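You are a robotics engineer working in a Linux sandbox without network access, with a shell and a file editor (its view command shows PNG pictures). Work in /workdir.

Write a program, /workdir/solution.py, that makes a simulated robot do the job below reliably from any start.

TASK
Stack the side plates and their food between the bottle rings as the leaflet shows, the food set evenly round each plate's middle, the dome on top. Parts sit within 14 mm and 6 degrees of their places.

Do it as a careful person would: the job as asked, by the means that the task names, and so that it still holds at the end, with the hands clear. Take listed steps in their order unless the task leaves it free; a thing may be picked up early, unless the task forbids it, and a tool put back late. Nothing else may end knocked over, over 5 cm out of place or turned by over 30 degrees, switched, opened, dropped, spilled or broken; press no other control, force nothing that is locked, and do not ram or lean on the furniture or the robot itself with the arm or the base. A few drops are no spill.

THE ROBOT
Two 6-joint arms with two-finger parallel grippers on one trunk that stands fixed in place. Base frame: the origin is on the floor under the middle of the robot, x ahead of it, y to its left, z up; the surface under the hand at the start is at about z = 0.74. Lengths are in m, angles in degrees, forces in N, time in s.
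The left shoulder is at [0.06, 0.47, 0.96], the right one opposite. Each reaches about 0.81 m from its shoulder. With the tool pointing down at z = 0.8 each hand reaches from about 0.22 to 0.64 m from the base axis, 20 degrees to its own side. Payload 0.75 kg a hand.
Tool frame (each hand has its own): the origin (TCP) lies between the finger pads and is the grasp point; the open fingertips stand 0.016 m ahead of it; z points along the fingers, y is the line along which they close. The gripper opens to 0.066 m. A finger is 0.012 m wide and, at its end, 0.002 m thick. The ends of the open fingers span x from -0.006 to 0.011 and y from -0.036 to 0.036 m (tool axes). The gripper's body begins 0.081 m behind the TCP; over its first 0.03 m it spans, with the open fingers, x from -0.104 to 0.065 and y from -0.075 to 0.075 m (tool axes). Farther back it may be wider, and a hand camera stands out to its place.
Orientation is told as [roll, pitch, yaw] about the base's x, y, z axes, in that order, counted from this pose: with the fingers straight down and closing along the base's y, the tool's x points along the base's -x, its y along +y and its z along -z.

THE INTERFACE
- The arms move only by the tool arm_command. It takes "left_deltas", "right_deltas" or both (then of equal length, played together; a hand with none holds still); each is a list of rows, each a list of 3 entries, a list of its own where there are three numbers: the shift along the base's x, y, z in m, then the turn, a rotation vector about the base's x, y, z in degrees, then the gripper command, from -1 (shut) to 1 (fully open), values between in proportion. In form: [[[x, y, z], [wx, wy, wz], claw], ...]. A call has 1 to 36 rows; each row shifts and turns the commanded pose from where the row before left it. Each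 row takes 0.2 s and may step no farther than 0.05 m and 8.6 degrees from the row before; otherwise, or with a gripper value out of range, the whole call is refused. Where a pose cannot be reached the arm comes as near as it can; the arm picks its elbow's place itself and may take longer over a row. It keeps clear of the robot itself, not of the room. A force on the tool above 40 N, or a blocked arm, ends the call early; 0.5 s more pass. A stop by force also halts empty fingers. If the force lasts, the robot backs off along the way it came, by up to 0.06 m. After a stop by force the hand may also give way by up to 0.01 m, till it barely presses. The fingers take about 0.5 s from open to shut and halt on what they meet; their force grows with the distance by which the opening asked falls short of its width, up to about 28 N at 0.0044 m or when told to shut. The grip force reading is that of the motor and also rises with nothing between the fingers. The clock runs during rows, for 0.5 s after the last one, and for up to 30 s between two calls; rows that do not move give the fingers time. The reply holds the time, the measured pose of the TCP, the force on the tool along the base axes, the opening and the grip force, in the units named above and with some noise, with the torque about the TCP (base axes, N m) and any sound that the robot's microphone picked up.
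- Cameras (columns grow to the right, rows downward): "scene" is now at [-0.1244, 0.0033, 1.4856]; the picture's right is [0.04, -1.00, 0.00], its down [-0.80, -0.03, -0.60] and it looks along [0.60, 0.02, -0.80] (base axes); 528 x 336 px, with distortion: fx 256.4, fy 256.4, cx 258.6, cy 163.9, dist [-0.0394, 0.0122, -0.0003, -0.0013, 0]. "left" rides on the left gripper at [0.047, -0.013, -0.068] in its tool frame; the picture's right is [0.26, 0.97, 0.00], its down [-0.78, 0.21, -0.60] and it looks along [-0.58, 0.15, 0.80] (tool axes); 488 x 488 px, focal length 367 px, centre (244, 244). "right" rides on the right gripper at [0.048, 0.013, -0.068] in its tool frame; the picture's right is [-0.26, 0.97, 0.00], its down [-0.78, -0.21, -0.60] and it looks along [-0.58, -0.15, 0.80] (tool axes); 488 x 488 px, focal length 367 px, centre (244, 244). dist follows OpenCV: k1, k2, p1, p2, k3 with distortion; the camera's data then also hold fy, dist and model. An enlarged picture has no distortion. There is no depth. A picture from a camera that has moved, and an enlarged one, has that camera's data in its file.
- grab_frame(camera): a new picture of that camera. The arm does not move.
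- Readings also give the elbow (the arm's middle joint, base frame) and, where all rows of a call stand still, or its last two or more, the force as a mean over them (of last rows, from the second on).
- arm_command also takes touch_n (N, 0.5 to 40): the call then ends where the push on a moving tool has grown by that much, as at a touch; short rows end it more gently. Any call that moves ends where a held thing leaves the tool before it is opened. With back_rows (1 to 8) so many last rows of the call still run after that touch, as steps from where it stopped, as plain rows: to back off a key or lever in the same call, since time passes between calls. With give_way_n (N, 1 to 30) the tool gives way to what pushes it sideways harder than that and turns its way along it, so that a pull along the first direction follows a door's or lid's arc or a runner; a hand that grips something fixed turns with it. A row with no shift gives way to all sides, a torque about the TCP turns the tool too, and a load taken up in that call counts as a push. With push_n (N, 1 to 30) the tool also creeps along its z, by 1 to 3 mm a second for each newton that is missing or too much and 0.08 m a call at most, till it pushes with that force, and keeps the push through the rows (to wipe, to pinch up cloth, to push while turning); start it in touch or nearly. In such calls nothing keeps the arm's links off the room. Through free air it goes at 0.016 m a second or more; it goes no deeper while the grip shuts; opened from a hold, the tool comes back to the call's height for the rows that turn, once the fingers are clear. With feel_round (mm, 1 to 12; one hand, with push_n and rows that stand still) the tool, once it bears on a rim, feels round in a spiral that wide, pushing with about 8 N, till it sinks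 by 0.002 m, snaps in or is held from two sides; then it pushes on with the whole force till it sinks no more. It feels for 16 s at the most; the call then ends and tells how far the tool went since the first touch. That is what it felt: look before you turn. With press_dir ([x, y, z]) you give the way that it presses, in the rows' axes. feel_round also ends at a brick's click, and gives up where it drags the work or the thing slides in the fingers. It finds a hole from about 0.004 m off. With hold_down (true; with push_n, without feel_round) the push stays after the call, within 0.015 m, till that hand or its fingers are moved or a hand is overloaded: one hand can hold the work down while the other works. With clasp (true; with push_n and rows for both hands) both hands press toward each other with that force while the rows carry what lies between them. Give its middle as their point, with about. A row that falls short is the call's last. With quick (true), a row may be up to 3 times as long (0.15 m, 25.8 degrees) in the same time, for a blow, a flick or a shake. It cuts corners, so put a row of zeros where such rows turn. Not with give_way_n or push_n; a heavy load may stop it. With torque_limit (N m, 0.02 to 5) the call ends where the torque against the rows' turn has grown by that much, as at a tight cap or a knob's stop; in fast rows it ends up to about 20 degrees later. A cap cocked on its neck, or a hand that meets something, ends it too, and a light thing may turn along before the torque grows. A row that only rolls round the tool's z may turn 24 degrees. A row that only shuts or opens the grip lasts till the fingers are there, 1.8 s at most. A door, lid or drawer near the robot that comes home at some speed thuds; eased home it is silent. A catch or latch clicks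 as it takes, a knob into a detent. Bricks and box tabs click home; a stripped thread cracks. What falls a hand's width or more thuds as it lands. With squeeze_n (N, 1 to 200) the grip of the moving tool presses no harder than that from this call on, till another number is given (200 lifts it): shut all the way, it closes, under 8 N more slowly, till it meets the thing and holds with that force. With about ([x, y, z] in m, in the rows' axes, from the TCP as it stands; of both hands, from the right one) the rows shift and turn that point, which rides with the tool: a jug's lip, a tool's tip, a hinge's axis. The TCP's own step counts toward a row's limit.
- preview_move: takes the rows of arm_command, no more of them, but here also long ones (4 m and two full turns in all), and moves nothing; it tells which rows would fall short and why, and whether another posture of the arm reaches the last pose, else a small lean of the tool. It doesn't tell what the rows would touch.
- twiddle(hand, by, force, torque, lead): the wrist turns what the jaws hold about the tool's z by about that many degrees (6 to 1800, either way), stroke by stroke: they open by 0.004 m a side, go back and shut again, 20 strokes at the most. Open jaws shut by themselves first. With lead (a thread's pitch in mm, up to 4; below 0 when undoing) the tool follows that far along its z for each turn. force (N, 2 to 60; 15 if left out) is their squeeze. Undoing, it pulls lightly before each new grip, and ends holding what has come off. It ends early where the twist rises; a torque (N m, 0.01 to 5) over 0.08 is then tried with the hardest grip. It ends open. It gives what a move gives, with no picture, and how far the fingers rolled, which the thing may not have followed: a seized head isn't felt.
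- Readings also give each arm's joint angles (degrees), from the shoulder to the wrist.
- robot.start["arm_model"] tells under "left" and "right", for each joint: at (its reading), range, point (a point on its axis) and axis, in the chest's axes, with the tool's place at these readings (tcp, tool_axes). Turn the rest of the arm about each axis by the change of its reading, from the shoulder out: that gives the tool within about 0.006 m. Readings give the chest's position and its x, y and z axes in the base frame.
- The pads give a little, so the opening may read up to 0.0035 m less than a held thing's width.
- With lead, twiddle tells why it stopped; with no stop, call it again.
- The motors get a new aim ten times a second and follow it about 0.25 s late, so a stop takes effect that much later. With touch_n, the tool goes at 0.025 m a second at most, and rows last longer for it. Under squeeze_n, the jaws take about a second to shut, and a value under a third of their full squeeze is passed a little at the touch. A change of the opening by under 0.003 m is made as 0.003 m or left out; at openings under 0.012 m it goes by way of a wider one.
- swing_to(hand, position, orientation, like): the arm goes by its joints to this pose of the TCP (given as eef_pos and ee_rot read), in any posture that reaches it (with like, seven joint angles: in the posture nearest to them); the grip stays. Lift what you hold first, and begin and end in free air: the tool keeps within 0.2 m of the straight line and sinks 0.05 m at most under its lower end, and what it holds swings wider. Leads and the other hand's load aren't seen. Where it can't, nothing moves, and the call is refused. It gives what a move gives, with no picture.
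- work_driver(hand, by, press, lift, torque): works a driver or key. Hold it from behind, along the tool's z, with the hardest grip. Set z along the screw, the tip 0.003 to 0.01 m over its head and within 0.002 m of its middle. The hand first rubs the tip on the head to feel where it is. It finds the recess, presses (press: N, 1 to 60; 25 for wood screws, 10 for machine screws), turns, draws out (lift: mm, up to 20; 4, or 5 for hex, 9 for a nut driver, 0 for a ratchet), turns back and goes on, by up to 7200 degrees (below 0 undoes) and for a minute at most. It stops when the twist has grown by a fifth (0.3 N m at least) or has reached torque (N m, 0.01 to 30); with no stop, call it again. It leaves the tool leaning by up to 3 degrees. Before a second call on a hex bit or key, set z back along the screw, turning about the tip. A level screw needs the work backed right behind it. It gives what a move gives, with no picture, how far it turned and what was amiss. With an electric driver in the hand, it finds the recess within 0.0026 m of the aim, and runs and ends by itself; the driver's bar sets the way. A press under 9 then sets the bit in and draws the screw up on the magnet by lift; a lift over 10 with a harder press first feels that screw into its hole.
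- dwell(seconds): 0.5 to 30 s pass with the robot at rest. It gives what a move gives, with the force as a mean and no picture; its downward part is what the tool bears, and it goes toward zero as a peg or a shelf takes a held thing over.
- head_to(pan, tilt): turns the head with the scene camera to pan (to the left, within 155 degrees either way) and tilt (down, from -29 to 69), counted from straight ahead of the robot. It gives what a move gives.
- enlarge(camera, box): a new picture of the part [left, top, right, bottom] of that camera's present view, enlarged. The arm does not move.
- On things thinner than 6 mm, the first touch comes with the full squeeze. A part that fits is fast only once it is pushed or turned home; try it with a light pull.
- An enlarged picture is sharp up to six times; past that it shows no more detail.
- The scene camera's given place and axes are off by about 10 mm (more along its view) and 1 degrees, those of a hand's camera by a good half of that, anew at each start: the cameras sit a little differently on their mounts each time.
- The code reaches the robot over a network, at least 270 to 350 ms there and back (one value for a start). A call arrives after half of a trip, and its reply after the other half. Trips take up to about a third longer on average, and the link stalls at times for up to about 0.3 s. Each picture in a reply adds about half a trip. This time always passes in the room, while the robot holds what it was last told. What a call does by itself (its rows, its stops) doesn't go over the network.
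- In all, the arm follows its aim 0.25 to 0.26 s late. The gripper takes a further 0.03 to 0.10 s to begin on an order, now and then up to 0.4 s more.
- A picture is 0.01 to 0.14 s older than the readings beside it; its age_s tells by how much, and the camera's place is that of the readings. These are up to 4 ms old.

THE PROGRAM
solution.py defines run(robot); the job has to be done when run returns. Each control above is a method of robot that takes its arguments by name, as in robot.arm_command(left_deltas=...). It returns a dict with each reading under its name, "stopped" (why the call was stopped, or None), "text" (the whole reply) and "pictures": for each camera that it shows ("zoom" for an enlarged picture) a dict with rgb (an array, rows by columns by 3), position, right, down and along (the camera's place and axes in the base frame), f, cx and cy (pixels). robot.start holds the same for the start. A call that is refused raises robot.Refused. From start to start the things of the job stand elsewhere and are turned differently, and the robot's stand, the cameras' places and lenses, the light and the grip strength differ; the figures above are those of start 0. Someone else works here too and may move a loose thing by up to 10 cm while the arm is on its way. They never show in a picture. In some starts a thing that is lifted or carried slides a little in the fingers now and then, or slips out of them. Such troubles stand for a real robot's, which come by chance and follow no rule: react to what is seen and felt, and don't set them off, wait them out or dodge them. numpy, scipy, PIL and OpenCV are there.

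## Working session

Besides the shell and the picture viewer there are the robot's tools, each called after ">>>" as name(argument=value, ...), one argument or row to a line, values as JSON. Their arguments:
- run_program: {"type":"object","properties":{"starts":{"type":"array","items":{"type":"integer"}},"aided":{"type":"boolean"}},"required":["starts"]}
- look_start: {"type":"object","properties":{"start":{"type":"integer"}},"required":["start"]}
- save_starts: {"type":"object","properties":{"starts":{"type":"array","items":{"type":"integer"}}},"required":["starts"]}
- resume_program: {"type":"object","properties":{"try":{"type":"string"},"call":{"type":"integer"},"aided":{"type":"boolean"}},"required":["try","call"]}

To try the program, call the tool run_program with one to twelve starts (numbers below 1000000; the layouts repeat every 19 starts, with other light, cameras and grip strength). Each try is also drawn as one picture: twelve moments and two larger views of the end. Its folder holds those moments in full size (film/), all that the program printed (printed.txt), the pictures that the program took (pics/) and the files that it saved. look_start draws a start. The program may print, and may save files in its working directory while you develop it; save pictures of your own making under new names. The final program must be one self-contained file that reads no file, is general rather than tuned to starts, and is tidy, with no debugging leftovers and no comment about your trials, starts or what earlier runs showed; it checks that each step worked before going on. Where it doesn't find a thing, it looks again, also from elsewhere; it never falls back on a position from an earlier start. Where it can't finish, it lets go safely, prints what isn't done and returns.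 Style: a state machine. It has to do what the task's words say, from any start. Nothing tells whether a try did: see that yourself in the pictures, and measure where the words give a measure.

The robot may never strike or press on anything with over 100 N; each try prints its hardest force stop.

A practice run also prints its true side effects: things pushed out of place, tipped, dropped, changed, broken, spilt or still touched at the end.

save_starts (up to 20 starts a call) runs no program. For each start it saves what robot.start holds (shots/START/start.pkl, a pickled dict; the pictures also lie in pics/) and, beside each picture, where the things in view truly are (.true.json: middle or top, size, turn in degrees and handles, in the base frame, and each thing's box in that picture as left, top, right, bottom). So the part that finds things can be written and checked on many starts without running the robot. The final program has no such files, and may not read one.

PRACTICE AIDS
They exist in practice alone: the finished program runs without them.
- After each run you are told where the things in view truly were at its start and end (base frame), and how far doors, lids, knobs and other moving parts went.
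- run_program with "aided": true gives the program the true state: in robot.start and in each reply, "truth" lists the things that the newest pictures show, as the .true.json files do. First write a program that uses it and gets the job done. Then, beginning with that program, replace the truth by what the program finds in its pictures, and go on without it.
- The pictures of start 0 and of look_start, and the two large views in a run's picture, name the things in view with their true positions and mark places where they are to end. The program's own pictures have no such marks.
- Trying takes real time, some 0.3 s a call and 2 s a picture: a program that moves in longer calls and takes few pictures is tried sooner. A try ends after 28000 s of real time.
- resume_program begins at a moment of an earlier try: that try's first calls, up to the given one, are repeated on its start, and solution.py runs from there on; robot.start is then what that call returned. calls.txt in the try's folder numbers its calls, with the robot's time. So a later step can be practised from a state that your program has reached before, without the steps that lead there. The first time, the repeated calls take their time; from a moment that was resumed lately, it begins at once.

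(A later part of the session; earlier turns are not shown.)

>>> run_program(
  starts=[0,3,5,7,10,11],
  aided=true,
)

```text
start 0: the program ran to its end; ended at 990 s after 496 calls; force stops 0; side effects: none; picture: runs/014_start0/film.png
truly, at the start (base frame, m): navy side plate middle [0.574, -0.143, 0.75], turned -88.0 degrees; pale blue side plate middle [0.58, 0.109, 0.75], turned -91.0 degrees; patterned side plate middle [0.69, -0.382, 0.75], turned -89.0 degrees; bottle ring middle [0.46, 0.328, 0.77], turned -84.0 degrees; bottle ring middle [0.372, 0.134, 0.77], turned -93.0 degrees; bottle dome middle [0.447, -0.439, 0.792], turned 107.0 degrees; apple piece middle [0.407, -0.063, 0.764], turned -94.0 degrees; apple piece middle [0.351, -0.065, 0.764], turned -94.0 degrees; apple piece middle [0.412, -0.148, 0.764], turned -88.0 degrees; brownie middle [0.299, -0.131, 0.758], turned 86.0 degrees; brownie middle [0.433, -0.294, 0.76], turned -157.0 degrees; mini pepper middle [0.354, -0.215, 0.761], turned 5.0 degrees; mini pepper middle [0.311, -0.295, 0.752], turned 112.0 degrees; snack board middle [0.381, -0.154, 0.745], turned -88.0 degrees
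truly, at the end (base frame, m): navy side plate middle [0.534, -0.617, 0.75], turned 168.0 degrees; pale blue side plate middle [0.58, 0.109, 0.75], turned -91.0 degrees; patterned side plate middle [0.69, -0.382, 0.75], turned -89.0 degrees; bottle ring middle [0.46, 0.328, 0.77], turned -84.0 degrees; bottle ring middle [0.368, 0.197, 0.77], turned -60.0 degrees; bottle dome middle [0.447, -0.439, 0.792], turned 107.0 degrees; apple piece middle [0.407, -0.063, 0.764], turned -93.0 degrees; apple piece middle [0.552, -0.479, 0.754], turned -168.0 degrees; apple piece middle [0.561, -0.631, 0.76], turned 61.0 degrees; brownie middle [0.523, -0.306, 0.753], turned 45.0 degrees; brownie middle [0.433, -0.294, 0.76], turned -157.0 degrees; mini pepper middle [0.49, -0.258, 0.751], turned -45.0 degrees; mini pepper middle [0.311, -0.295, 0.752], turned 112.0 degrees
]
 86 c379 grip     pepp(-2 -0 0 y1 t0/4) open 26.9 F[-1.  0.  4.] [0s]
 87 c383 lift     pepp(-2 -1 -1 y0 t1/4) open 26.9 F[-1.  0. -7.] [0s]
 88 c386 carry    pepp(-3 -1 -0 y-0 t0/5) open 26.9 F[2. 0. 3.] [0s]
 89 c390 set_down pepp(-3 -0 -2 y0 t0/5) open 38.8 goal-err pepp(-4 -1 -0 y0 t0/5) F[-0. -1. -6.] [0s]
 90 c395 check    pepp(-3 -0 0 y0 t0/5) open 65.8 goal-err pepp(-4 -1 -0 y0 t0/5) [0s]
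 91 c398 survey   n=14 appl(-22 4 18 y167 t27/0) [1s]
 92 c403 decide   right pepper cost 0.4 w27/43 to [ 48.9 -25.9  75.1] [4s]
 93 c403 approach pepp(-3 -0 0 y0 t0/5) open 65.8 [0s]
 94 c407 grip     pepp(-3 -1 0 y0 t0/5) open 26.9 F[-4. -1.  2.] [0s]
 95 c413 lift     pepp(-2 -1 0 y0 t0/5) open 26.9 F[-0.  1. -5.] [0s]
 96 c416 carry    pepp(-3 -1 0 y-0 t0/5) open 26.9 F[2. 1. 2.] [0s]
 97 c420 set_down pepp(-3 -0 -0 y1 t0/5) open 38.8 goal-err pepp(-4 1 -0 y1 t0/5) F[-1.  0. -6.] [0s]
 98 c427 check    pepp(-2 -1 0 y0 t0/5) open 65.8 goal-err pepp(-4 1 -0 y1 t0/5) [0s]
 99 c430 survey   n=14 appl(-22 4 18 y167 t27/0) [1s]
100 c435 decide   right pepper cost 0.4 w27/43 to [ 48.9 -25.9  75.1] [4s]
101 c435 approach pepp(-2 -0 0 y1 t0/5) open 65.8 [0s]
102 c439 grip     pepp(-1 -0 0 y1 t0/5) open 26.9 F[-4. -2.  2.] [0s]
103 c446 lift     pepp(-3 -1 2 y-0 t1/5) open 26.9 F[ 3.  2. -5.] [0s]
104 c449 carry    pepp(-3 -0 2 y-1 t0/5) open 26.9 F[-7. -4.  3.] [0s]
105 c453 set_down pepp(-2 1 1 y-0 t1/5) open 39.2 goal-err pepp(-5 -0 -0 y0 t0/5) F[ 2.  2. -5.] [0s]
106 c458 check    pepp(-3 -1 0 y0 t0/5) open 66.1 goal-err pepp(-5 -0 -0 y0 t0/5) [0s]
107 c461 survey   n=14 appl(-22 4 18 y167 t27/0) [1s]
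108 c466 decide   right pepper cost 0.4 w27/43 to [ 48.9 -25.9  75.1] [4s]
109 c466 approach pepp(-3 -1 0 y0 t0/5) open 66.1 [0s]
110 c470 grip     pepp(-1 1 0 y0 t0/5) open 26.9 F[-6. -4.  3.] [0s]
111 c475 lift     pepp(-2 -1 -0 y1 t1/4) open 26.9 F[ 1.  1. -6.] [0s]
112 c478 carry    pepp(-2 -1 0 y-0 t0/5) open 26.9 F[0. 0. 3.] [0s]
113 c482 set_down pepp(-2 -0 -1 y0 t0/5) open 38.8 goal-err pepp(-1 -1 -0 y0 t0/5) F[-1.  0. -6.] [0s]
114 c488 check    pepp(-2 -1 0 y-0 t0/5) open 65.8 goal-err pepp(-1 -1 -0 y0 t0/5) [0s]
115 c491 survey   n=14 appl(-22 4 18 y167 t27/0) [1s]
116 c496 decide   [0s]
Not done (the apple piece does not stay in its place). Still to be stacked: apple piece, apple piece, bottle ring, pale blue plate, brownie, brownie, bottle ring, patterned plate, pepper, pepper, dome.
117 c496 finish   [0s]
moves 14 mishaps 1 calls 497 sim 987.9 real 878

start 3: the program ran to its end; ended at 1090 s after 558 calls; force stops 0; side effects: none; picture: runs/014_start3/film.png
truly, at the start (base frame, m): navy side plate middle [0.578, -0.093, 0.75], turned -94.0 degrees; pale blue side plate middle [0.579, 0.137, 0.75], turned -88.0 degrees; patterned side plate middle [0.597, -0.341, 0.75], turned -117.0 degrees; bottle ring middle [0.422, 0.318, 0.77], turned -90.0 degrees; bottle ring middle [0.386, 0.111, 0.77], turned -90.0 degrees; bottle dome middle [0.378, -0.422, 0.792], turned -96.0 degrees; apple piece middle [0.412, -0.065, 0.764], turned -95.0 degrees; apple piece middle [0.356, -0.065, 0.764], turned -95.0 degrees; apple piece middle [0.414, -0.15, 0.764], turned -90.0 degrees; brownie middle [0.353, -0.15, 0.763], turned -90.0 degrees; brownie middle [0.429, -0.264, 0.763], turned -71.0 degrees; mini pepper middle [0.297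, -0.166, 0.751], turned 91.0 degrees; mini pepper middle [0.331, -0.276, 0.761], turned -73.0 degrees; snack board middle [0.383, -0.155, 0.745], turned -90.0 degrees
truly, at the end (base frame, m): navy side plate middle [0.529, -0.595, 0.75], turned 171.0 degrees; pale blue side plate middle [0.527, -0.593, 0.816], turned 163.0 degrees; patterned side plate middle [0.53, -0.594, 0.882], turned -150.0 degrees; bottle ring middle [0.528, -0.592, 0.842], turned 90.0 degrees; bottle ring middle [0.528, -0.593, 0.776], turned -89.0 degrees; bottle dome middle [0.532, -0.593, 0.93], turned -90.0 degrees; apple piece middle [0.501, -0.61, 0.76], turned -60.0 degrees; apple piece middle [0.527, -0.563, 0.76], turned -180.0 degrees; brownie middle [0.506, -0.595, 0.825], turned -91.0 degrees; mini pepper middle [0.508, -0.594, 0.889], turned 89.0 degrees; mini pepper middle [0.553, -0.595, 0.889], turned -90.0 degrees
-err bott(0 -2 0 y0 t0/0) F[-0. -0. -6.] [0s]
 88 c419 check    bott(2 -2 1 y0 t1/0) open 66.0 goal-err bott(0 -2 0 y0 t0/0) [0s]
 89 c422 survey   n=14  [1s]
 90 c427 decide   right patterned plate cost 1.7 w4/20 to [ 52.9 -59.5  88.2] [0s]
 91 c427 approach patt(2 -1 0 y0 t1/0) open 66.0 [0s]
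 92 c431 grip     patt(3 -0 -2 y0 t1/1) open 4.0 F[-4. -2.  1.] [0s]
 93 c438 lift     patt(1 1 -3 y0 t2/1) open 4.0 F[ 10.   6. -11.] [0s]
 94 c441 carry    patt(2 -0 -2 y0 t0/2) open 4.0 F[-2. -0. -1.] [1s]
 95 c445 set_down patt(2 -1 2 y0 t1/0) open 15.8 goal-err patt(-1 -1 0 y0 t0/0) F[-1. -1. -7.] [0s]
 96 c453 check    patt(3 -1 -0 y0 t0/0) open 66.0 goal-err patt(-1 -1 0 y0 t0/0) [0s]
 97 c456 survey   n=14  [0s]
 98 c461 decide   right pepper cost 0.4 w27/43 to [ 55.4 -59.5  88.9] [0s]
 99 c461 approach pepp(1 -2 -2 y1 t0/5) open 66.0 [0s]
100 c466 grip     pepp(1 -1 -2 y1 t0/5) open 26.7 F[0. 0. 2.] [0s]
101 c470 lift     pepp(1 -1 1 y1 t3/5) open 26.7 F[-1. -1. -7.] [0s]
102 c473 carry    pepp(2 -1 1 y-0 t1/2) open 26.7 F[-6.  2. -4.] [0s]
103 c477 set_down pepp(1 -1 3 y-0 t0/5) open 38.6 goal-err pepp(1 -0 -0 y0 t0/5) F[-0.  1. -6.] [0s]
104 c485 check    pepp(2 -2 1 y-0 t0/5) open 65.7 goal-err pepp(1 -0 -0 y0 t0/5) [0s]
105 c488 survey   n=14  [0s]
106 c493 decide   right pepper cost 2.8 w27/43 to [ 51.2 -59.5  88.9] [0s]
107 c493 approach pepp(0 -1 -0 y0 t0/5) open 65.7 [0s]
108 c498 grip     pepp(-2 -1 -1 y0 t0/5) open 28.1 F[-1. -2.  3.] [0s]
109 c504 lift     pepp(1 0 -1 y0 t15/5) open 28.1 F[-1. -2. -6.] [0s]
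110 c507 carry    pepp(1 -2 0 y1 t5/15) open 28.1 F[-13.   3.  -2.] [0s]
111 c511 set_down pepp(4 -0 -2 y1 t0/5) open 39.9 goal-err pepp(4 -1 -0 y1 t0/5) F[-1. -1. -6.] [0s]
112 c517 check    pepp(2 -1 0 y0 t0/5) open 65.7 goal-err pepp(4 -1 -0 y1 t0/5) [0s]
113 c520 survey   n=14  [0s]
114 c525 decide   right dome cost 0.3 w41/57 to [ 53.3 -59.5  93. ] [0s]
115 c525 approach dome(1 -1 1 y1 t0/0) open 65.7 [1s]
116 c532 grip     dome(1 -2 1 y-0 t0/0) open 39.6 F[ 3. -0.  1.] [0s]
117 c537 lift     dome(1 -1 1 y0 t0/0) open 39.6 F[-0.  0. -6.] [0s]
118 c540 carry    dome(1 -1 1 y0 t0/0) open 39.6 F[ 5. -1.  3.] [1s]
119 c544 set_down dome(1 -2 1 y0 t0/0) open 52.5 goal-err dome(1 -2 0 y0 t0/0) F[-16.   3.  -6.] [0s]
120 c550 check    dome(1 -1 1 y-0 t0/0) open 65.7 goal-err dome(1 -2 0 y0 t0/0) [0s]
121 c553 survey   n=14  [0s]
122 c558 decide   [0s]
The stack is complete.
123 c558 finish   [0s]
moves 15 mishaps 0 calls 559 sim 1087.5 real 936

start 5: the program ran to its end; ended at 1155 s after 620 calls; force stops 0; side effects: none; picture: runs/014_start5/film.png
truly, at the start (base frame, m): navy side plate middle [0.533, 0.007, 0.75], turned -85.0 degrees; pale blue side plate middle [0.555, 0.315, 0.75], turned -84.0 degrees; patterned side plate middle [0.581, -0.26, 0.75], turned -86.0 degrees; bottle ring middle [0.342, 0.386, 0.77], turned -93.0 degrees; bottle ring middle [0.328, 0.217, 0.77], turned -92.0 degrees; bottle dome middle [0.357, -0.217, 0.792], turned -97.0 degrees; apple piece middle [0.351, 0.095, 0.764], turned -96.0 degrees; apple piece middle [0.295, 0.095, 0.764], turned -96.0 degrees; apple piece middle [0.353, 0.01, 0.764], turned -91.0 degrees; brownie middle [0.291, 0.01, 0.763], turned -91.0 degrees; brownie middle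 [0.366, -0.078, 0.763], turned -64.0 degrees; mini pepper middle [0.292, -0.055, 0.761], turned 3.0 degrees; mini pepper middle [0.292, -0.103, 0.761], turned 6.0 degrees; snack board middle [0.321, 0.005, 0.745], turned -90.0 degrees
truly, at the end (base frame, m): navy side plate middle [0.439, -0.451, 0.75], turned 152.0 degrees; pale blue side plate middle [0.435, -0.449, 0.816], turned 173.0 degrees; patterned side plate middle [0.438, -0.451, 0.882], turned -108.0 degrees; bottle ring middle [0.439, -0.451, 0.842], turned 0.0 degrees; bottle ring middle [0.438, -0.449, 0.776], turned 0.0 degrees; bottle dome middle [0.441, -0.454, 0.93], turned -91.0 degrees; apple piece middle [0.416, -0.467, 0.76], turned -60.0 degrees; apple piece middle [0.438, -0.421, 0.76], turned -180.0 degrees; brownie middle [0.412, -0.448, 0.825], turned -90.0 degrees; mini pepper middle [0.419, -0.451, 0.889], turned 89.0 degrees; mini pepper middle [0.462, -0.454, 0.889], turned -91.0 degrees
er cost 0.7 w27/43 to [ 46.9 -45.1  88.9] [1s]
123 c531 approach pepp(4 1 -1 y1 t0/5) open 65.6 [0s]
124 c535 grip     pepp(4 1 -1 y1 t0/5) open 26.6 F[-4. -4.  3.] [0s]
125 c541 lift     pepp(4 0 -1 y1 t0/5) open 26.6 F[ 1.  2. -6.] [0s]
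126 c544 carry    pepp(7 2 1 y0 t0/9) open 26.6 F[-6.  1.  0.] [0s]
127 c548 set_down pepp(8 2 -2 y1 t0/5) open 38.7 goal-err pepp(8 3 -0 y1 t0/5) F[ 1. -0. -6.] [0s]
128 c553 check    pepp(8 2 0 y1 t0/5) open 65.6 goal-err pepp(8 3 -0 y1 t0/5) [0s]
129 c556 survey   n=14 pale(7 1 1 y0 t0/0) navy(7 1 0 y0 t0/0) patt(11 0 -1 y0 t0/0) bott(6 1 1 y0 t0/0) bott(8 1 0 y1 t0/0) dome(6 0 -2 y0 t0/0) appl(6 0 -0 y1 t0/0) appl(8 1 -0 y-0 t0/0) appl(8 0 -0 y0 t0/0) brow(8 1 1 y1 t0/0) pepp(8 2 0 y1 t0/5) brow(7 0 1 y0 t0/0) [0s]
130 c561 decide   right pepper cost 0.8 w27/43 to [ 42.7 -45.1  88.9] [0s]
131 c561 approach pepp(3 1 -1 y0 t0/5) open 65.6 [0s]
132 c565 grip     pepp(4 3 -1 y2 t0/4) open 26.6 F[-6. -6.  2.] [0s]
133 c570 lift     pepp(2 2 1 y2 t2/4) open 26.6 F[ 0.  0. -6.] [0s]
134 c573 carry    pepp(7 1 2 y1 t0/5) open 26.6 F[ 0.  2. -5.] [0s]
135 c578 set_down pepp(7 0 1 y2 t0/5) open 34.6 goal-err pepp(8 0 -0 y1 t0/5) F[ 0.  1. -5.] [0s]
136 c583 check    pepp(8 1 -0 y0 t0/5) open 65.6 goal-err pepp(8 0 -0 y1 t0/5) [0s]
137 c586 survey   n=14 pale(7 1 1 y0 t0/0) navy(7 1 0 y0 t0/0) patt(10 0 -1 y0 t0/0) bott(6 1 1 y0 t0/0) bott(8 1 0 y1 t0/0) dome(6 0 -2 y0 t0/0) appl(6 0 -0 y1 t0/0) appl(8 1 -0 y-0 t0/0) appl(8 0 -0 y0 t0/0) brow(8 1 1 y1 t0/0) pepp(9 1 -0 y3 t0/5) pepp(8 1 -0 y0 t0/5) brow(7 0 1 y0 t0/0) [0s]
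138 c591 decide   right dome cost 0.2 w41/57 to [ 44.8 -45.1  93. ] [0s]
139 c591 approach dome(5 1 -0 y0 t0/0) open 65.6 [0s]
140 c595 grip     dome(4 2 -0 y0 t0/0) open 40.0 F[1. 1. 0.] [0s]
141 c601 lift     dome(5 1 0 y1 t0/0) open 40.0 F[ 2.  1. -6.] [0s]
142 c604 carry    dome(8 1 1 y1 t0/0) open 40.0 F[10.  1.  3.] [0s]
143 c607 set_down dome(7 1 1 y1 t0/0) open 53.1 goal-err dome(7 3 0 y1 t0/0) F[ 1. -1. -5.] [0s]
144 c612 check    dome(7 1 1 y1 t0/0) open 65.9 goal-err dome(7 3 0 y1 t0/0) [0s]
145 c615 survey   n=14 pale(7 1 1 y0 t0/0) navy(7 1 0 y0 t0/0) patt(10 0 -1 y0 t0/0) bott(6 1 1 y0 t0/0) bott(8 1 0 y1 t0/0) dome(7 1 1 y1 t0/0) appl(6 0 -0 y1 t0/0) appl(8 1 -0 y-0 t0/0) appl(8 0 -0 y0 t0/0) brow(7 1 1 y1 t0/0) brow(7 0 1 y0 t0/0) pepp(9 1 -0 y3 t0/5) pepp(8 1 -0 y0 t0/5) [1s]
146 c620 decide   [0s]
The stack is complete.
147 c620 finish   [0s]
moves 18 mishaps 0 calls 621 sim 1153.6 real 1006

start 7: the program ran to its end; ended at 1861 s after 889 calls; force stops 0; side effects: none; picture: runs/014_start7/film.png
truly, at the start (base frame, m): navy side plate middle [0.604, -0.098, 0.75], turned -92.0 degrees; pale blue side plate middle [0.588, 0.146, 0.75], turned -107.0 degrees; patterned side plate middle [0.687, -0.362, 0.75], turned -98.0 degrees; bottle ring middle [0.37, 0.277, 0.77], turned -93.0 degrees; bottle ring middle [0.385, 0.104, 0.77], turned -94.0 degrees; bottle dome middle [0.422, -0.398, 0.792], turned -97.0 degrees; apple piece middle [0.43, -0.047, 0.764], turned -98.0 degrees; apple piece middle [0.374, -0.044, 0.764], turned -98.0 degrees; apple piece middle [0.428, -0.132, 0.764], turned -93.0 degrees; brownie middle [0.324, -0.108, 0.76], turned 175.0 degrees; brownie middle [0.437, -0.247, 0.763], turned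 160.0 degrees; mini pepper middle [0.365, -0.194, 0.761], turned 1.0 degrees; mini pepper middle [0.342, -0.251, 0.761], turned 161.0 degrees; snack board middle [0.397, -0.135, 0.745], turned -92.0 degrees
truly, at the end (base frame, m): navy side plate middle [0.516, -0.598, 0.75], turned -160.0 degrees; pale blue side plate middle [0.516, -0.597, 0.814], turned 152.0 degrees; patterned side plate middle [0.55, -0.61, 0.88], turned -147.0 degrees; bottle ring middle [0.517, -0.6, 0.84], turned 180.0 degrees; bottle ring middle [0.516, -0.599, 0.775], turned -90.0 degrees; bottle dome middle [0.537, -0.675, 0.943], turned -80.0 degrees; apple piece middle [0.491, -0.615, 0.76], turned -61.0 degrees; apple piece middle [0.519, -0.568, 0.76], turned -179.0 degrees; brownie middle [0.492, -0.595, 0.823], turned 89.0 degrees; brownie middle [0.538, -0.597, 0.823], turned 89.0 degrees; mini pepper middle [0.541, -0.62, 0.887], turned -92.0 degrees; mini pepper middle [0.499, -0.623, 0.887], turned 65.0 degrees
0 y0 t0/0) bott(10 5 2 y1 t0/0) appl(9 5 -0 y0 t0/0) appl(9 6 0 y-1 t0/0) appl(10 5 -0 y-0 t0/0) brow(10 5 2 y0 t0/0) bott(10 5 3 y1 t1/0) brow(11 6 2 y1 t0/0) patt(-19 5 -68 y0 t4/0) pepp(11 6 -1 y-0 t0/5) pepp(11 5 -1 y1 t0/5) dome(151 -60 -145 y-25 t20/9) [1s]
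176 c809 decide   right pepper cost 1.2 w27/43 to [ 48.9 -32.3  75.1] [4s]
177 c809 approach pepp(5 28 -3 y21 t0/5) open 65.5 [0s]
approach: the pepper is not where it was seen
178 c812 recover  pepp(5 30 -1 y24 t0/5) open 65.8 [0s]
179 c814 survey   n=13 pale(9 5 2 y0 t0/0) navy(10 5 0 y0 t0/0) bott(10 6 2 y1 t0/0) appl(9 5 -0 y0 t0/0) appl(9 6 0 y-1 t0/0) appl(10 6 -0 y-0 t0/0) bott(9 9 3 y1 t1/0) patt(-28 21 -63 y0 t0/0) brow(10 5 2 y0 t0/0) brow(10 6 2 y1 t0/0) pepp(5 27 -1 y2 t0/0) dome(128 -12 -147 y-36 t20/9) [3s]
180 c820 decide   [0s]
181 c820 search   n=13 pale(9 5 2 y0 t0/0) navy(10 5 0 y0 t0/0) bott(10 6 2 y1 t0/0) appl(9 5 -0 y0 t0/0) appl(9 6 0 y-1 t0/0) appl(10 6 -0 y-0 t0/0) bott(9 9 3 y1 t1/0) patt(-28 21 -63 y0 t0/0) brow(10 5 2 y0 t0/0) brow(10 6 2 y1 t0/0) pepp(5 27 -1 y2 t0/5) dome(133 18 -151 y-37 t20/9) [4s]
182 c853 survey   n=13 pale(9 5 2 y0 t0/0) navy(10 5 0 y0 t0/0) bott(10 6 2 y1 t0/0) appl(9 5 -0 y0 t0/0) appl(9 6 0 y-1 t0/0) appl(10 6 -0 y-0 t0/0) bott(9 9 3 y1 t1/0) patt(-28 21 -63 y0 t0/0) pepp(2 28 -1 y39 t19/5) brow(23 -48 19 y19 t38/0) brow(10 6 2 y1 t0/0) dome(133 18 -151 y-37 t20/9) [2s]
183 c857 decide   [0s]
184 c857 search   n=13 pale(9 5 2 y0 t0/0) navy(10 5 0 y0 t0/0) bott(10 6 2 y1 t0/0) appl(9 5 -0 y0 t0/0) appl(9 6 0 y-1 t0/0) appl(10 6 -0 y-0 t0/0) bott(9 9 3 y1 t1/0) patt(-28 21 -63 y0 t0/0) pepp(2 28 -1 y39 t19/5) brow(23 -48 19 y19 t38/0) brow(10 6 2 y1 t0/0) dome(133 18 -151 y-37 t20/9) [4s]
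185 c885 survey   n=13 pale(9 5 2 y0 t0/0) navy(10 5 0 y0 t0/0) bott(10 6 2 y1 t0/0) appl(9 5 -0 y0 t0/0) appl(9 6 0 y-1 t0/0) appl(10 6 -0 y-0 t0/0) bott(9 9 3 y1 t1/0) patt(-28 21 -63 y0 t0/0) pepp(2 28 -1 y39 t19/5) brow(23 -48 19 y19 t38/0) brow(10 6 2 y1 t0/0) dome(133 18 -151 y-37 t20/9) [2s]
186 c889 decide   [0s]
187 c889 search   n=13 pale(9 5 2 y0 t0/0) navy(10 5 0 y0 t0/0) bott(10 6 2 y1 t0/0) appl(9 5 -0 y0 t0/0) appl(9 6 0 y-1 t0/0) appl(10 6 -0 y-0 t0/0) bott(9 9 3 y1 t1/0) patt(-28 21 -63 y0 t0/0) pepp(2 28 -1 y39 t19/5) brow(23 -48 19 y19 t38/0) brow(10 6 2 y1 t0/0) dome(133 18 -151 y-37 t20/9) [0s]
Not done (not found: pepper). Still to be stacked: patterned plate, dome.
188 c889 finish   [0s]
moves 23 mishaps 3 calls 890 sim 1858.9 real 1539

start 10: the program ran to its end; ended at 1397 s after 678 calls; force stops 0; side effects: none; picture: runs/014_start10/film.png
truly, at the start (base frame, m): navy side plate middle [0.588, 0.015, 0.75], turned -104.0 degrees; pale blue side plate middle [0.594, 0.271, 0.75], turned -86.0 degrees; patterned side plate middle [0.6, -0.277, 0.75], turned -76.0 degrees; bottle ring middle [0.393, 0.391, 0.77], turned -85.0 degrees; bottle ring middle [0.379, 0.223, 0.77], turned -95.0 degrees; bottle dome middle [0.388, -0.256, 0.792], turned -81.0 degrees; apple piece middle [0.412, 0.085, 0.764], turned -95.0 degrees; apple piece middle [0.356, 0.085, 0.764], turned -95.0 degrees; apple piece middle [0.414, 0.0, 0.764], turned -90.0 degrees; brownie middle [0.306, 0.008, 0.759], turned -68.0 degrees; brownie middle [0.431, -0.15, 0.758], turned 5.0 degrees; mini pepper middle [0.354, -0.065, 0.761], turned 4.0 degrees; mini pepper middle [0.354, -0.113, 0.761], turned 7.0 degrees; snack board middle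 [0.383, -0.005, 0.745], turned -90.0 degrees
truly, at the end (base frame, m): navy side plate middle [0.446, -0.46, 0.75], turned 93.0 degrees; pale blue side plate middle [0.443, -0.456, 0.816], turned -133.0 degrees; patterned side plate middle [0.445, -0.457, 0.882], turned -107.0 degrees; bottle ring middle [0.446, -0.457, 0.776], turned 180.0 degrees; bottle ring middle [0.442, -0.453, 0.842], turned -90.0 degrees; bottle dome middle [0.448, -0.46, 0.93], turned -90.0 degrees; apple piece middle [0.42, -0.472, 0.76], turned -60.0 degrees; apple piece middle [0.447, -0.428, 0.76], turned -179.0 degrees; brownie middle [0.42, -0.456, 0.825], turned -90.0 degrees; mini pepper middle [0.425, -0.458, 0.889], turned 90.0 degrees; mini pepper middle [0.47, -0.459, 0.889], turned -90.0 degrees
0 y0 t0/0) F[-0. -2. -5.] [0s]
119 c540 check    bott(1 -1 -0 y1 t1/0) open 65.9 goal-err bott(1 -3 0 y0 t0/0) [0s]
120 c543 survey   n=14  [0s]
121 c548 decide   right patterned plate cost 2.2 w4/20 to [ 44.7 -45.8  88.2] [0s]
122 c548 approach patt(4 -2 -1 y0 t1/0) open 65.9 [0s]
123 c552 grip     patt(7 1 -2 y0 t1/1) open 3.8 F[6. 3. 0.] [0s]
124 c560 lift     patt(5 2 -5 y0 t1/1) open 3.8 F[ 14.  10. -10.] [0s]
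125 c563 carry    patt(2 0 2 y0 t0/1) open 3.8 F[10.  5. -5.] [1s]
126 c570 set_down patt(2 0 0 y0 t0/0) open 15.7 goal-err patt(1 0 0 y0 t0/0) F[ 1. -1. -5.] [0s]
127 c576 check    patt(3 -2 0 y0 t0/0) open 65.6 goal-err patt(1 0 0 y0 t0/0) [0s]
128 c579 survey   n=14  [0s]
129 c584 decide   right pepper cost 0.7 w27/43 to [ 47.  -46.   88.9] [1s]
130 c584 approach pepp(-0 -1 -0 y-0 t0/5) open 65.6 [0s]
131 c588 grip     pepp(1 -2 -0 y-0 t0/5) open 26.6 F[5. 6. 1.] [0s]
132 c595 lift     pepp(-1 -1 -1 y-1 t0/5) open 26.6 F[ 0.  0. -6.] [0s]
133 c598 carry    pepp(1 0 1 y-0 t1/5) open 26.6 F[-5.  2.  0.] [0s]
134 c602 set_down pepp(1 0 -2 y0 t0/5) open 38.7 goal-err pepp(0 -0 -0 y0 t0/5) F[ 0.  0. -5.] [0s]
135 c607 check    pepp(1 -0 0 y1 t0/5) open 65.6 goal-err pepp(0 -0 -0 y0 t0/5) [0s]
136 c610 survey   n=14  [0s]
137 c615 decide   right pepper cost 0.7 w27/43 to [ 42.8 -46.   88.9] [0s]
138 c615 approach pepp(-1 -1 2 y-0 t1/5) open 65.6 [0s]
139 c619 grip     pepp(-1 -1 2 y-0 t1/5) open 26.9 F[-7. -9.  3.] [0s]
140 c626 lift     pepp(-1 -1 1 y-0 t2/5) open 26.9 F[ 2.  3. -6.] [0s]
141 c629 carry    pepp(2 -1 1 y0 t0/5) open 26.9 F[-6.  0. -0.] [0s]
142 c633 set_down pepp(0 -1 -3 y-0 t1/5) open 39.0 goal-err pepp(2 -1 -0 y0 t0/5) F[ 2.  0. -4.] [0s]
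143 c639 check    pepp(1 -1 1 y-1 t15/5) open 65.9 goal-err pepp(2 -1 -0 y0 t0/5) [0s]
144 c642 survey   n=14  [0s]
145 c647 decide   right dome cost 0.2 w41/57 to [ 44.9 -46.   93. ] [1s]
146 c647 approach dome(1 -1 -0 y-0 t0/0) open 65.9 [0s]
147 c651 grip     dome(1 -1 -0 y1 t0/0) open 40.0 F[1. 0. 2.] [0s]
148 c655 lift     dome(1 -2 -1 y1 t0/0) open 40.0 F[ 1. -0. -6.] [0s]
149 c658 carry    dome(1 -1 0 y-0 t1/0) open 40.0 F[-8.  0. -4.] [1s]
150 c662 set_down dome(1 -2 -1 y-0 t0/0) open 53.1 goal-err dome(1 -0 0 y0 t0/0) F[ 0.  2. -4.] [0s]
151 c670 check    dome(1 -2 1 y-0 t0/0) open 65.9 goal-err dome(1 -0 0 y0 t0/0) [0s]
152 c673 survey   n=14 patt(4 -3 0 y0 t0/0) [1s]
153 c678 decide   [0s]
The stack is complete.
154 c678 finish   [0s]
moves 19 mishaps 1 calls 679 sim 1394.9 real 1164

start 11: the program ran to its end; ended at 1068 s after 570 calls; force stops 0; side effects: none; picture: runs/014_start11/film.png
truly, at the start (base frame, m): navy side plate middle [0.551, -0.148, 0.75], turned -92.0 degrees; pale blue side plate middle [0.532, 0.102, 0.75], turned -78.0 degrees; patterned side plate middle [0.581, -0.468, 0.75], turned -84.0 degrees; bottle ring middle [0.326, 0.228, 0.77], turned -88.0 degrees; bottle ring middle [0.322, 0.011, 0.77], turned -95.0 degrees; bottle dome middle [0.337, -0.56, 0.792], turned -48.0 degrees; apple piece middle [0.363, -0.116, 0.764], turned -96.0 degrees; apple piece middle [0.307, -0.116, 0.764], turned -96.0 degrees; apple piece middle [0.365, -0.201, 0.764], turned -90.0 degrees; brownie middle [0.288, -0.194, 0.763], turned 56.0 degrees; brownie middle [0.365, -0.291, 0.763], turned -85.0 degrees; mini pepper middle [0.568, -0.304, 0.751], turned 11.0 degrees; mini pepper middle [0.294, -0.277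, 0.761], turned 87.0 degrees; snack board middle [0.333, -0.205, 0.745], turned -90.0 degrees
truly, at the end (base frame, m): navy side plate middle [0.499, -0.676, 0.75], turned -172.0 degrees; pale blue side plate middle [0.493, -0.672, 0.813], turned -172.0 degrees; patterned side plate middle [0.492, -0.674, 0.879], turned -106.0 degrees; bottle ring middle [0.492, -0.67, 0.839], turned 90.0 degrees; bottle ring middle [0.505, -0.672, 0.775], turned -173.0 degrees; bottle dome middle [0.492, -0.677, 0.927], turned -1.0 degrees; apple piece middle [0.472, -0.691, 0.76], turned -61.0 degrees; apple piece middle [0.498, -0.646, 0.76], turned 179.0 degrees; brownie middle [0.514, -0.673, 0.822], turned -91.0 degrees; brownie middle [0.47, -0.672, 0.822], turned -90.0 degrees; mini pepper middle [0.472, -0.677, 0.886], turned 89.0 degrees; mini pepper middle [0.514, -0.68, 0.886], turned -91.0 degrees; snack board middle [0.333, -0.205, 0.745], turned -90.0 degrees
pepper cost 0.4 w27/43 to [ 51.8 -67.4  88.9] [0s]
106 c470 approach pepp(2 1 -0 y1 t0/5) open 66.0 [0s]
107 c473 grip     pepp(2 1 -0 y1 t0/5) open 26.8 F[4. 2. 4.] [0s]
108 c477 lift     pepp(2 0 -0 y1 t1/5) open 26.8 F[-0.  0. -6.] [0s]
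109 c480 carry    pepp(6 3 1 y1 t4/4) open 26.8 F[ 1. -0. -5.] [0s]
110 c485 set_down pepp(6 4 4 y1 t1/5) open 38.8 goal-err pepp(4 6 3 y1 t0/5) F[-1.  1. -6.] [0s]
111 c493 check    pepp(5 3 2 y0 t1/5) open 65.6 goal-err pepp(4 6 3 y1 t0/5) [0s]
112 c496 survey   n=14 pale(5 1 3 y0 t0/0) navy(4 2 1 y0 t0/0) patt(5 -0 2 y0 t1/0) bott(7 -0 3 y1 t0/0) bott(-1 -3 1 y-7 t1/0) dome(5 -1 -2 y1 t0/0) appl(5 3 1 y-1 t0/0) brow(5 2 3 y1 t0/0) pepp(5 3 2 y0 t1/5) appl(6 3 1 y-0 t0/0) appl(4 1 1 y0 t0/0) brow(5 1 4 y0 t0/0) [0s]
113 c501 decide   right pepper cost 1.1 w27/43 to [ 47.6 -67.4  88.9] [0s]
114 c501 approach pepp(2 3 -0 y1 t0/5) open 65.6 [0s]
115 c505 grip     pepp(2 3 -0 y1 t0/5) open 27.2 F[16.  5.  0.] [0s]
116 c513 lift     pepp(2 4 2 y1 t1/6) open 27.2 F[ 6.  3. -6.] [0s]
117 c516 carry    pepp(5 2 1 y1 t0/5) open 27.2 F[-1. -0. -2.] [0s]
118 c521 set_down pepp(6 2 4 y1 t0/5) open 35.2 goal-err pepp(4 3 4 y1 t0/5) F[-0.  0. -6.] [0s]
119 c529 check    pepp(6 1 3 y0 t0/5) open 66.0 goal-err pepp(4 3 4 y1 t0/5) [0s]
120 c532 survey   n=14 pale(5 1 4 y0 t0/0) navy(4 2 1 y0 t0/0) patt(5 -0 3 y0 t1/0) bott(7 -0 4 y1 t0/0) bott(-1 -3 2 y-7 t1/0) dome(5 -1 -2 y1 t0/0) appl(5 3 1 y-1 t0/0) brow(5 2 4 y1 t0/0) pepp(6 1 2 y1 t0/5) pepp(6 1 3 y0 t0/5) appl(6 3 1 y-0 t0/0) appl(4 1 1 y0 t0/0) brow(5 1 5 y0 t0/0) [0s]
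121 c537 decide   right dome cost 0.4 w41/57 to [ 49.7 -67.4  93. ] [1s]
122 c537 approach dome(3 2 2 y1 t0/0) open 66.0 [1s]
123 c544 grip     dome(3 1 2 y1 t0/0) open 39.0 F[ 0. -0.  4.] [0s]
124 c548 lift     dome(4 2 1 y0 t1/0) open 39.0 F[-2. -1. -6.] [0s]
125 c551 carry    dome(5 2 2 y0 t0/1) open 39.0 F[14. -8.  2.] [1s]
126 c556 set_down dome(5 3 -1 y1 t0/0) open 53.0 goal-err dome(5 3 3 y1 t0/0) F[-11.   4.  -6.] [0s]
127 c562 check    dome(4 2 2 y1 t0/0) open 66.0 goal-err dome(5 3 3 y1 t0/0) [0s]
128 c565 survey   n=14 pale(5 1 3 y0 t0/0) navy(4 2 1 y0 t0/0) patt(5 -0 2 y0 t1/0) bott(7 -0 3 y1 t0/0) bott(-1 -3 1 y-7 t1/0) dome(4 2 2 y1 t0/0) appl(5 3 1 y-1 t0/0) brow(5 2 3 y1 t0/0) appl(6 3 1 y-0 t0/0) appl(4 1 1 y0 t0/0) brow(5 1 4 y0 t0/0) pepp(6 1 1 y1 t0/5) pepp(6 1 2 y0 t0/5) [0s]
129 c570 decide   [0s]
The stack is complete.
130 c570 finish   [0s]
moves 16 mishaps 1 calls 571 sim 1066.4 real 939
```

```bash
cd /workdir && cat > pr.sh <<'EOF'
#!/bin/bash
# pr.sh RUN from to : compact view of the log
awk -v a=${2:-0} -v b=${3:-999} '{k=$1+0; if ($2 ~ /^c[0-9]/) cur=k; if (cur>=a && cur<=b && length($0)>2) print substr($0,1,'${4:-230}')}' /workdir/runs/$1/printed.txt | sed 's/  */ /g; s/ \[[0-9]*s\]//'
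EOF
chmod +x pr.sh; ./pr.sh 014_start0 0 60; ./pr.sh 014_start11 0 70 150 | grep -v survey
```

```text
 0 c0 start
 1 c6 calibrate n=14 pale(-1 1 -1 y0 t1/0) navy(-2 -1 -0 y0 t0/0) patt(-0 -2 -1 y0 t0/0) bott(-1 1 -1 y-1 t0/0) bott(-1 2 0 y-1 t0/0) dome(-2 -2 -0 y-1 t0/0) boar - appl(-2 0 -1 y-0 t0/0) appl(-3 -0 0 y-3 t0/0) appl(-3 -1 -0 y-
 left [-0.6 -0.2 -0.2 1.2 0.4 -2.1 1. 2.1 0.5 0.1 0.4 -0.1 9.5 4.4 -0.9 -0. 0. -0.2]
 right [ -1. 0.5 -0.4 3.1 1.5 -2.5 0.6 -2.6 0.7 0.1 -0.4 -0.1 2.2 2.4 -11. 0. -0.3 -0.1]
 head [-10.5 0.9 0.7 -0.1 -0.8 0.4]
 2 c60 decide right navy plate cost 2.6 w4/20 to [ 52.9 -61.9 75. ]
 3 c60 approach navy(-2 -2 1 y0 t0/0) open 66.1
 4 c64 grip navy(-1 -2 0 y0 t0/1) open 3.8 F[ 8. 7. -0.]
 5 c71 lift navy(-1 -2 1 y0 t1/1) open 3.8 F[ 7. 8. -10.]
 6 c74 carry navy(-5 -1 1 y0 t1/1) open 3.8 F[-6. -1. -5.]
 7 c79 set_down navy(-4 -2 2 y0 t1/0) open 15.7 goal-err navy(-7 -1 0 y0 t0/0) F[ 4. -1. -5.]
 8 c87 check navy(-4 -1 1 y0 t0/0) open 66.1 goal-err navy(-7 -1 0 y0 t0/0)
 9 c90 survey n=14 navy(-4 -1 1 y0 t0/0)
 10 c95 decide right apple piece cost 0.6 w28/44 to [ 55.8 -63.4 75.9]
 11 c95 approach appl(-2 -0 -1 y-1 t0/0) open 66.1
 12 c99 grip appl(0 -0 -1 y0 t0/0) open 26.6 F[-3. -5. 3.]
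 13 c105 lift appl(-1 -0 -1 y0 t1/0) open 26.6 F[ 0. -1. -6.]
 14 c108 carry appl(-3 -1 -0 y-0 t0/0) open 26.6 F[-1. 2. 2.]
 15 c113 set_down appl(-1 -3 -0 y-1 t1/0) open 39.5 goal-err appl(-3 -3 -1 y-1 t0/0) F[13. -4. -4.]
 16 c118 check appl(-3 -1 0 y-2 t0/0) open 65.5 goal-err appl(-3 -3 -1 y-1 t0/0)
 17 c121 survey n=14
 18 c126 decide right apple piece cost 0.6 w28/44 to [ 53.2 -58.9 75.9]
 19 c126 approach appl(-2 -0 -0 y-0 t0/0) open 65.5
 20 c130 grip appl(0 -1 -0 y-1 t0/0) open 26.6 F[ 0. -2. 3.]
 21 c137 lift appl(-1 1 -0 y-1 t1/0) open 26.9 F[ 0. -0. -5.]
 22 c140 carry appl(-61 -0 26 y-1 t1/0) open 0.0 F[ 3. -1. 1.]
carry: stopped in row 9 (right hand): the held thing left the tool; the commanded pose is now the measured one
 23 c142 recover appl(-61 -0 26 y-1 t1/0) open 39.9
 24 c144 survey n=13
 25 c151 decide
 26 c151 search n=14 appl(-14 -3 14 y136 t44/0)
 27 c155 survey n=14 appl(-19 2 15 y170 t52/0)
 28 c159 decide right brownie cost 1.0 w45/61 to [ 52.1 -30.7 75.3]
 29 c159 approach brow(-2 -0 -0 y-1 t22/20) open 66.1
 30 c163 grip brow(-2 -2 -0 y-1 t22/20) open 40.3 F[-4. -5. 2.]
 31 c167 lift brow(-2 -1 -0 y0 t22/20) open 39.5 F[ 0. -0. -6.]
 32 c170 carry brow(-4 -1 1 y-0 t1/2) open 39.5 F[-6. -0. -2.]
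 33 c174 set_down brow(-3 -1 0 y0 t0/0) open 57.4 goal-err brow(-2 -1 0 y0 t0/0) F[ 0. 0. -6.]
 34 c182 check brow(-3 -0 0 y1 t0/0) open 66.1 goal-err brow(-2 -1 0 y0 t0/0)
 35 c185 survey n=14 appl(-19 2 15 y170 t52/0)
 36 c190 decide right pepper cost 0.4 w27/43 to [ 48.9 -25.1 75.1]
 37 c190 approach pepp(-3 -1 -0 y0 t0/5) open 66.1
 38 c194 grip pepp(-3 -2 -0 y0 t0/5) open 26.9 F[3. 4. 1.]
 39 c202 lift pepp(-2 -1 -0 y-1 t0/5) open 26.9 F[-1. 0. -6.]
 40 c205 carry pepp(-3 -1 0 y-1 t0/5) open 26.9 F[ 2. 2. -5.]
 41 c209 set_down pepp(-2 -0 1 y-1 t1/5) open 38.8 goal-err pepp(-6 -1 -0 y-1 t0/5) F[-1. 0. -5.]
 42 c216 check pepp(-2 -1 0 y0 t0/5) open 65.8 goal-err pepp(-6 -1 -0 y-1 t0/5)
 43 c219 survey n=14 appl(-19 2 15 y170 t52/0)
 44 c224 decide left bottle ring cost 0.3 w2/18 to [36.9 19.7 77. ]
 45 c224 approach bott(-2 0 -0 y-1 t0/0) open 66.1
 46 c228 grip bott(-2 0 -0 y-1 t0/0) open 1.8 F[ 3. -4. 5.]
 47 c232 lift bott(-2 0 -1 y-0 t1/0) open 1.8 F[ 0. 0. -6.]
 48 c235 carry bott(-1 1 -0 y0 t0/0) open 1.8 F[0. 0. 3.]
 49 c239 set_down bott(-0 2 -1 y0 t1/0) open 13.6 goal-err bott(1 -0 0 y0 t0/0) F[ 1. 1. -6.]
 50 c244 check bott(-0 2 -2 y-0 t0/0) open 66.1 goal-err bott(1 -0 0 y0 t0/0)
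 51 c247 survey n=14 appl(-19 2 15 y170 t52/0)
 52 c252 decide right pepper cost 0.4 w27/43 to [ 48.9 -25.9 75.1]
 53 c252 approach pepp(-3 -0 0 y0 t0/5) open 65.8
 54 c256 grip pepp(-2 -0 0 y0 t0/5) open 26.9 F[1. 0. 0.]
 55 c262 lift pepp(-3 -0 -0 y0 t0/5) open 26.9 F[ 4. 2. -6.]
 56 c265 carry pepp(-2 -1 1 y-0 t0/6) open 26.9 F[2. 3. 4.]
 57 c269 set_down pepp(-2 -0 -1 y-0 t0/5) open 38.8 goal-err pepp(-2 1 -0 y0 t0/5) F[-0. -1. -6.]
 58 c274 check pepp(-2 -0 0 y-0 t0/5) open 65.8 goal-err pepp(-2 1 -0 y0 t0/5)
 59 c277 survey n=14 appl(-22 4 18 y167 t27/0)
 60 c282 decide right pepper cost 0.4 w27/43 to [ 48.9 -25.9 75.1]
 0 c0 start
 1 c6 calibrate n=14 pale(-1 6 1 y0 t0/0) navy(3 4 -2 y0 t1/0) patt(6 2 -1 y0 t0/0) bott(-2 5 0 y0 t0/0) bott(1 3 -1 y-0 t0/0) dome(5 -1 -2 y1 t0/0
 left [ 0.3 0.3 0. -0. 1.4 -1.1 2.1 3.4 2.3 0.1 -0.2 0. -2.4 3.6 6.3 -0.1 -0.5 -0.3]
 right [ 0.6 0.3 0.4 -0.7 -1.1 -3.5 2.1 -0.4 2.5 -0. -0.4 0.1 -4.2 -0.9 -3.9 -0.1 -0.2 0.2]
 head [-11.6 -5.9 5.1 -0.6 0.3 0.1]
 2 c58 decide right navy plate cost 1.9 w4/20 to [ 50.5 -67.5 75. ]
 3 c58 approach navy(3 3 -0 y0 t1/0) open 66.0
 4 c62 grip navy(1 0 -0 y0 t1/0) open 4.8 F[-6. -6. 5.]
 5 c68 lift navy(2 4 -1 y0 t1/1) open 4.4 F[ 4. 5. -10.]
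 6 c71 carry navy(6 2 -0 y0 t0/1) open 4.4 F[-7. 1. 1.]
 7 c76 set_down navy(7 1 -1 y0 t0/0) open 16.4 goal-err navy(6 1 0 y0 t0/0) F[11. -0. -5.]
 8 c82 check navy(4 2 1 y0 t0/0) open 66.0 goal-err navy(6 1 0 y0 t0/0)
 10 c90 decide right apple piece cost 0.5 w28/44 to [ 52.9 -68.9 75.9]
 11 c90 approach appl(1 3 -1 y0 t0/0) open 66.0
 12 c94 grip appl(2 2 -1 y0 t0/0) open 27.2 F[2. 0. 3.]
 13 c100 lift appl(2 2 -0 y-0 t0/0) open 27.2 F[ 0. -1. -6.]
 14 c103 carry appl(4 2 -1 y0 t0/1) open 27.2 F[-10. 7. 2.]
 15 c108 set_down appl(5 2 1 y-0 t0/0) open 40.2 goal-err appl(4 2 -1 y0 t0/0) F[11. -6. -5.]
 16 c115 check appl(5 3 1 y-1 t0/0) open 66.0 goal-err appl(4 2 -1 y0 t0/0)
 18 c123 decide right apple piece cost 0.5 w28/44 to [ 50.3 -64.4 75.9]
 19 c123 approach appl(2 2 -0 y-0 t0/0) open 66.0
 20 c127 grip appl(3 1 -0 y-0 t0/0) open 26.8 F[1. 0. 3.]
 21 c134 lift appl(3 3 -0 y-0 t1/1) open 26.8 F[-1. -2. -6.]
 22 c137 carry appl(5 2 1 y-0 t0/1) open 25.8 F[-3. 1. 3.]
 23 c140 set_down appl(6 1 -1 y1 t0/0) open 39.8 goal-err appl(5 2 -1 y1 t0/0) F[-1. 0. -6.]
 24 c145 check appl(4 1 1 y0 t0/0) open 65.8 goal-err appl(5 2 -1 y1 t0/0)
 26 c153 decide right apple piece cost 0.6 w28/44 to [ 47.7 -68.9 75.9]
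 27 c153 approach appl(2 4 -1 y1 t0/0) open 65.8
 28 c157 grip appl(3 3 -1 y1 t0/0) open 26.8 F[ 2. -0. 4.]
 29 c161 lift appl(1 3 -1 y1 t0/0) open 26.8 F[ 4. 2. -6.]
 30 c164 carry appl(-2 12 26 y2 t0/0) open 8.8 F[0. 0. 1.]
carry: stopped in row 6 (right hand): the held thing left the tool; the commanded pose is now the measured one
 31 c165 recover appl(-2 12 26 y2 t0/0) open 40.0
 33 c174 decide right apple piece cost 0.6 w28/44 to [ 47.7 -68.9 75.9]
 34 c174 approach appl(2 3 -1 y0 t0/0) open 66.0
 35 c178 grip appl(5 3 -1 y1 t0/0) open 26.8 F[3. 2. 5.]
 36 c185 lift appl(0 4 -1 y1 t1/1) open 26.8 F[-0. -1. -6.]
 37 c188 carry appl(5 3 -0 y1 t0/1) open 26.8 F[-2. 2. 3.]
 38 c192 set_down appl(4 2 -1 y1 t0/0) open 32.8 goal-err appl(5 2 -1 y1 t0/0) F[ 1. -1. -6.]
 39 c198 check appl(5 3 1 y-0 t0/0) open 66.0 goal-err appl(5 2 -1 y1 t0/0)
 41 c206 decide right bottle ring cost 0.3 w2/18 to [ 50.3 -67.4 77.6]
 42 c206 approach bott(0 3 0 y-0 t0/0) open 66.0
 43 c210 grip bott(-1 3 0 y-0 t0/0) open 1.8 F[3. 2. 4.]
 44 c216 lift bott(0 3 0 y1 t1/1) open 1.8 F[-0. -1. -6.]
 45 c219 carry bott(5 2 3 y-0 t1/0) open 1.8 F[-0. 2. 2.]
 46 c224 set_down bott(5 2 -2 y0 t0/0) open 13.8 goal-err bott(5 2 0 y0 t0/0) F[-1. 1. -6.]
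 47 c230 check bott(6 1 -0 y0 t1/0) open 65.6 goal-err bott(5 2 0 y0 t0/0)
 49 c238 decide right pale blue plate cost 2.5 w4/20 to [ 50.3 -67.4 81.6]
 50 c238 approach pale(0 5 -0 y0 t0/0) open 65.6
 51 c243 grip pale(8 -3 -3 y0 t0/2) open 3.8 F[7. 8. 0.]
 52 c252 lift pale(-1 5 1 y0 t1/1) open 3.8 F[ 10. 14. -10.]
 53 c255 carry pale(18 7 -0 y0 t0/15) open 4.0 F[-1. -1. -2.]
 54 c263 set_down pale(12 6 -2 y0 t0/0) open 15.8 goal-err pale(13 6 0 y0 t0/0) F[-1. -1. -5.]
 55 c271 check pale(5 2 0 y0 t0/0) open 66.0 goal-err pale(13 6 0 y0 t0/0)
 57 c279 decide right pale blue plate cost 1.6 w4/20 to [ 50.3 -67.4 81.6]
 58 c279 approach pale(5 2 0 y0 t0/0) open 66.0
 59 c283 grip pale(1 4 -1 y0 t0/1) open 4.0 F[ 6. -1. 0.]
 60 c289 lift pale(9 1 -5 y0 t4/1) open 4.0 F[ 0. 1. -10.]
 61 c292 carry pale(8 -3 -16 y0 t0/3) open 4.0 F[10. -2. -6.]
 62 c300 set_down pale(10 -4 -1 y0 t1/0) open 16.0 goal-err pale(10 -1 0 y0 t0/0) F[-2. -0. -5.]
 63 c309 check pale(5 2 0 y0 t0/0) open 66.0 goal-err pale(10 -1 0 y0 t0/0)
 65 c317 decide right brownie cost 0.3 w34/50 to [ 52.1 -67.1 82.5]
 66 c317 approach brow(1 0 -1 y0 t1/0) open 66.0
 67 c321 grip brow(1 -1 -1 y1 t1/0) open 27.6 F[1. 1. 1.]
 68 c325 lift brow(1 0 -1 y1 t1/2) open 27.8 F[-0. 1. -7.]
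 69 c328 carry brow(5 2 2 y-0 t0/8) open 27.8 F[14. -6. -2.]
 70 c336 set_down brow(6 3 -3 y1 t0/0) open 45.8 goal-err brow(7 2 0 y1 t0/0) F[-1. 1. -6.]
```

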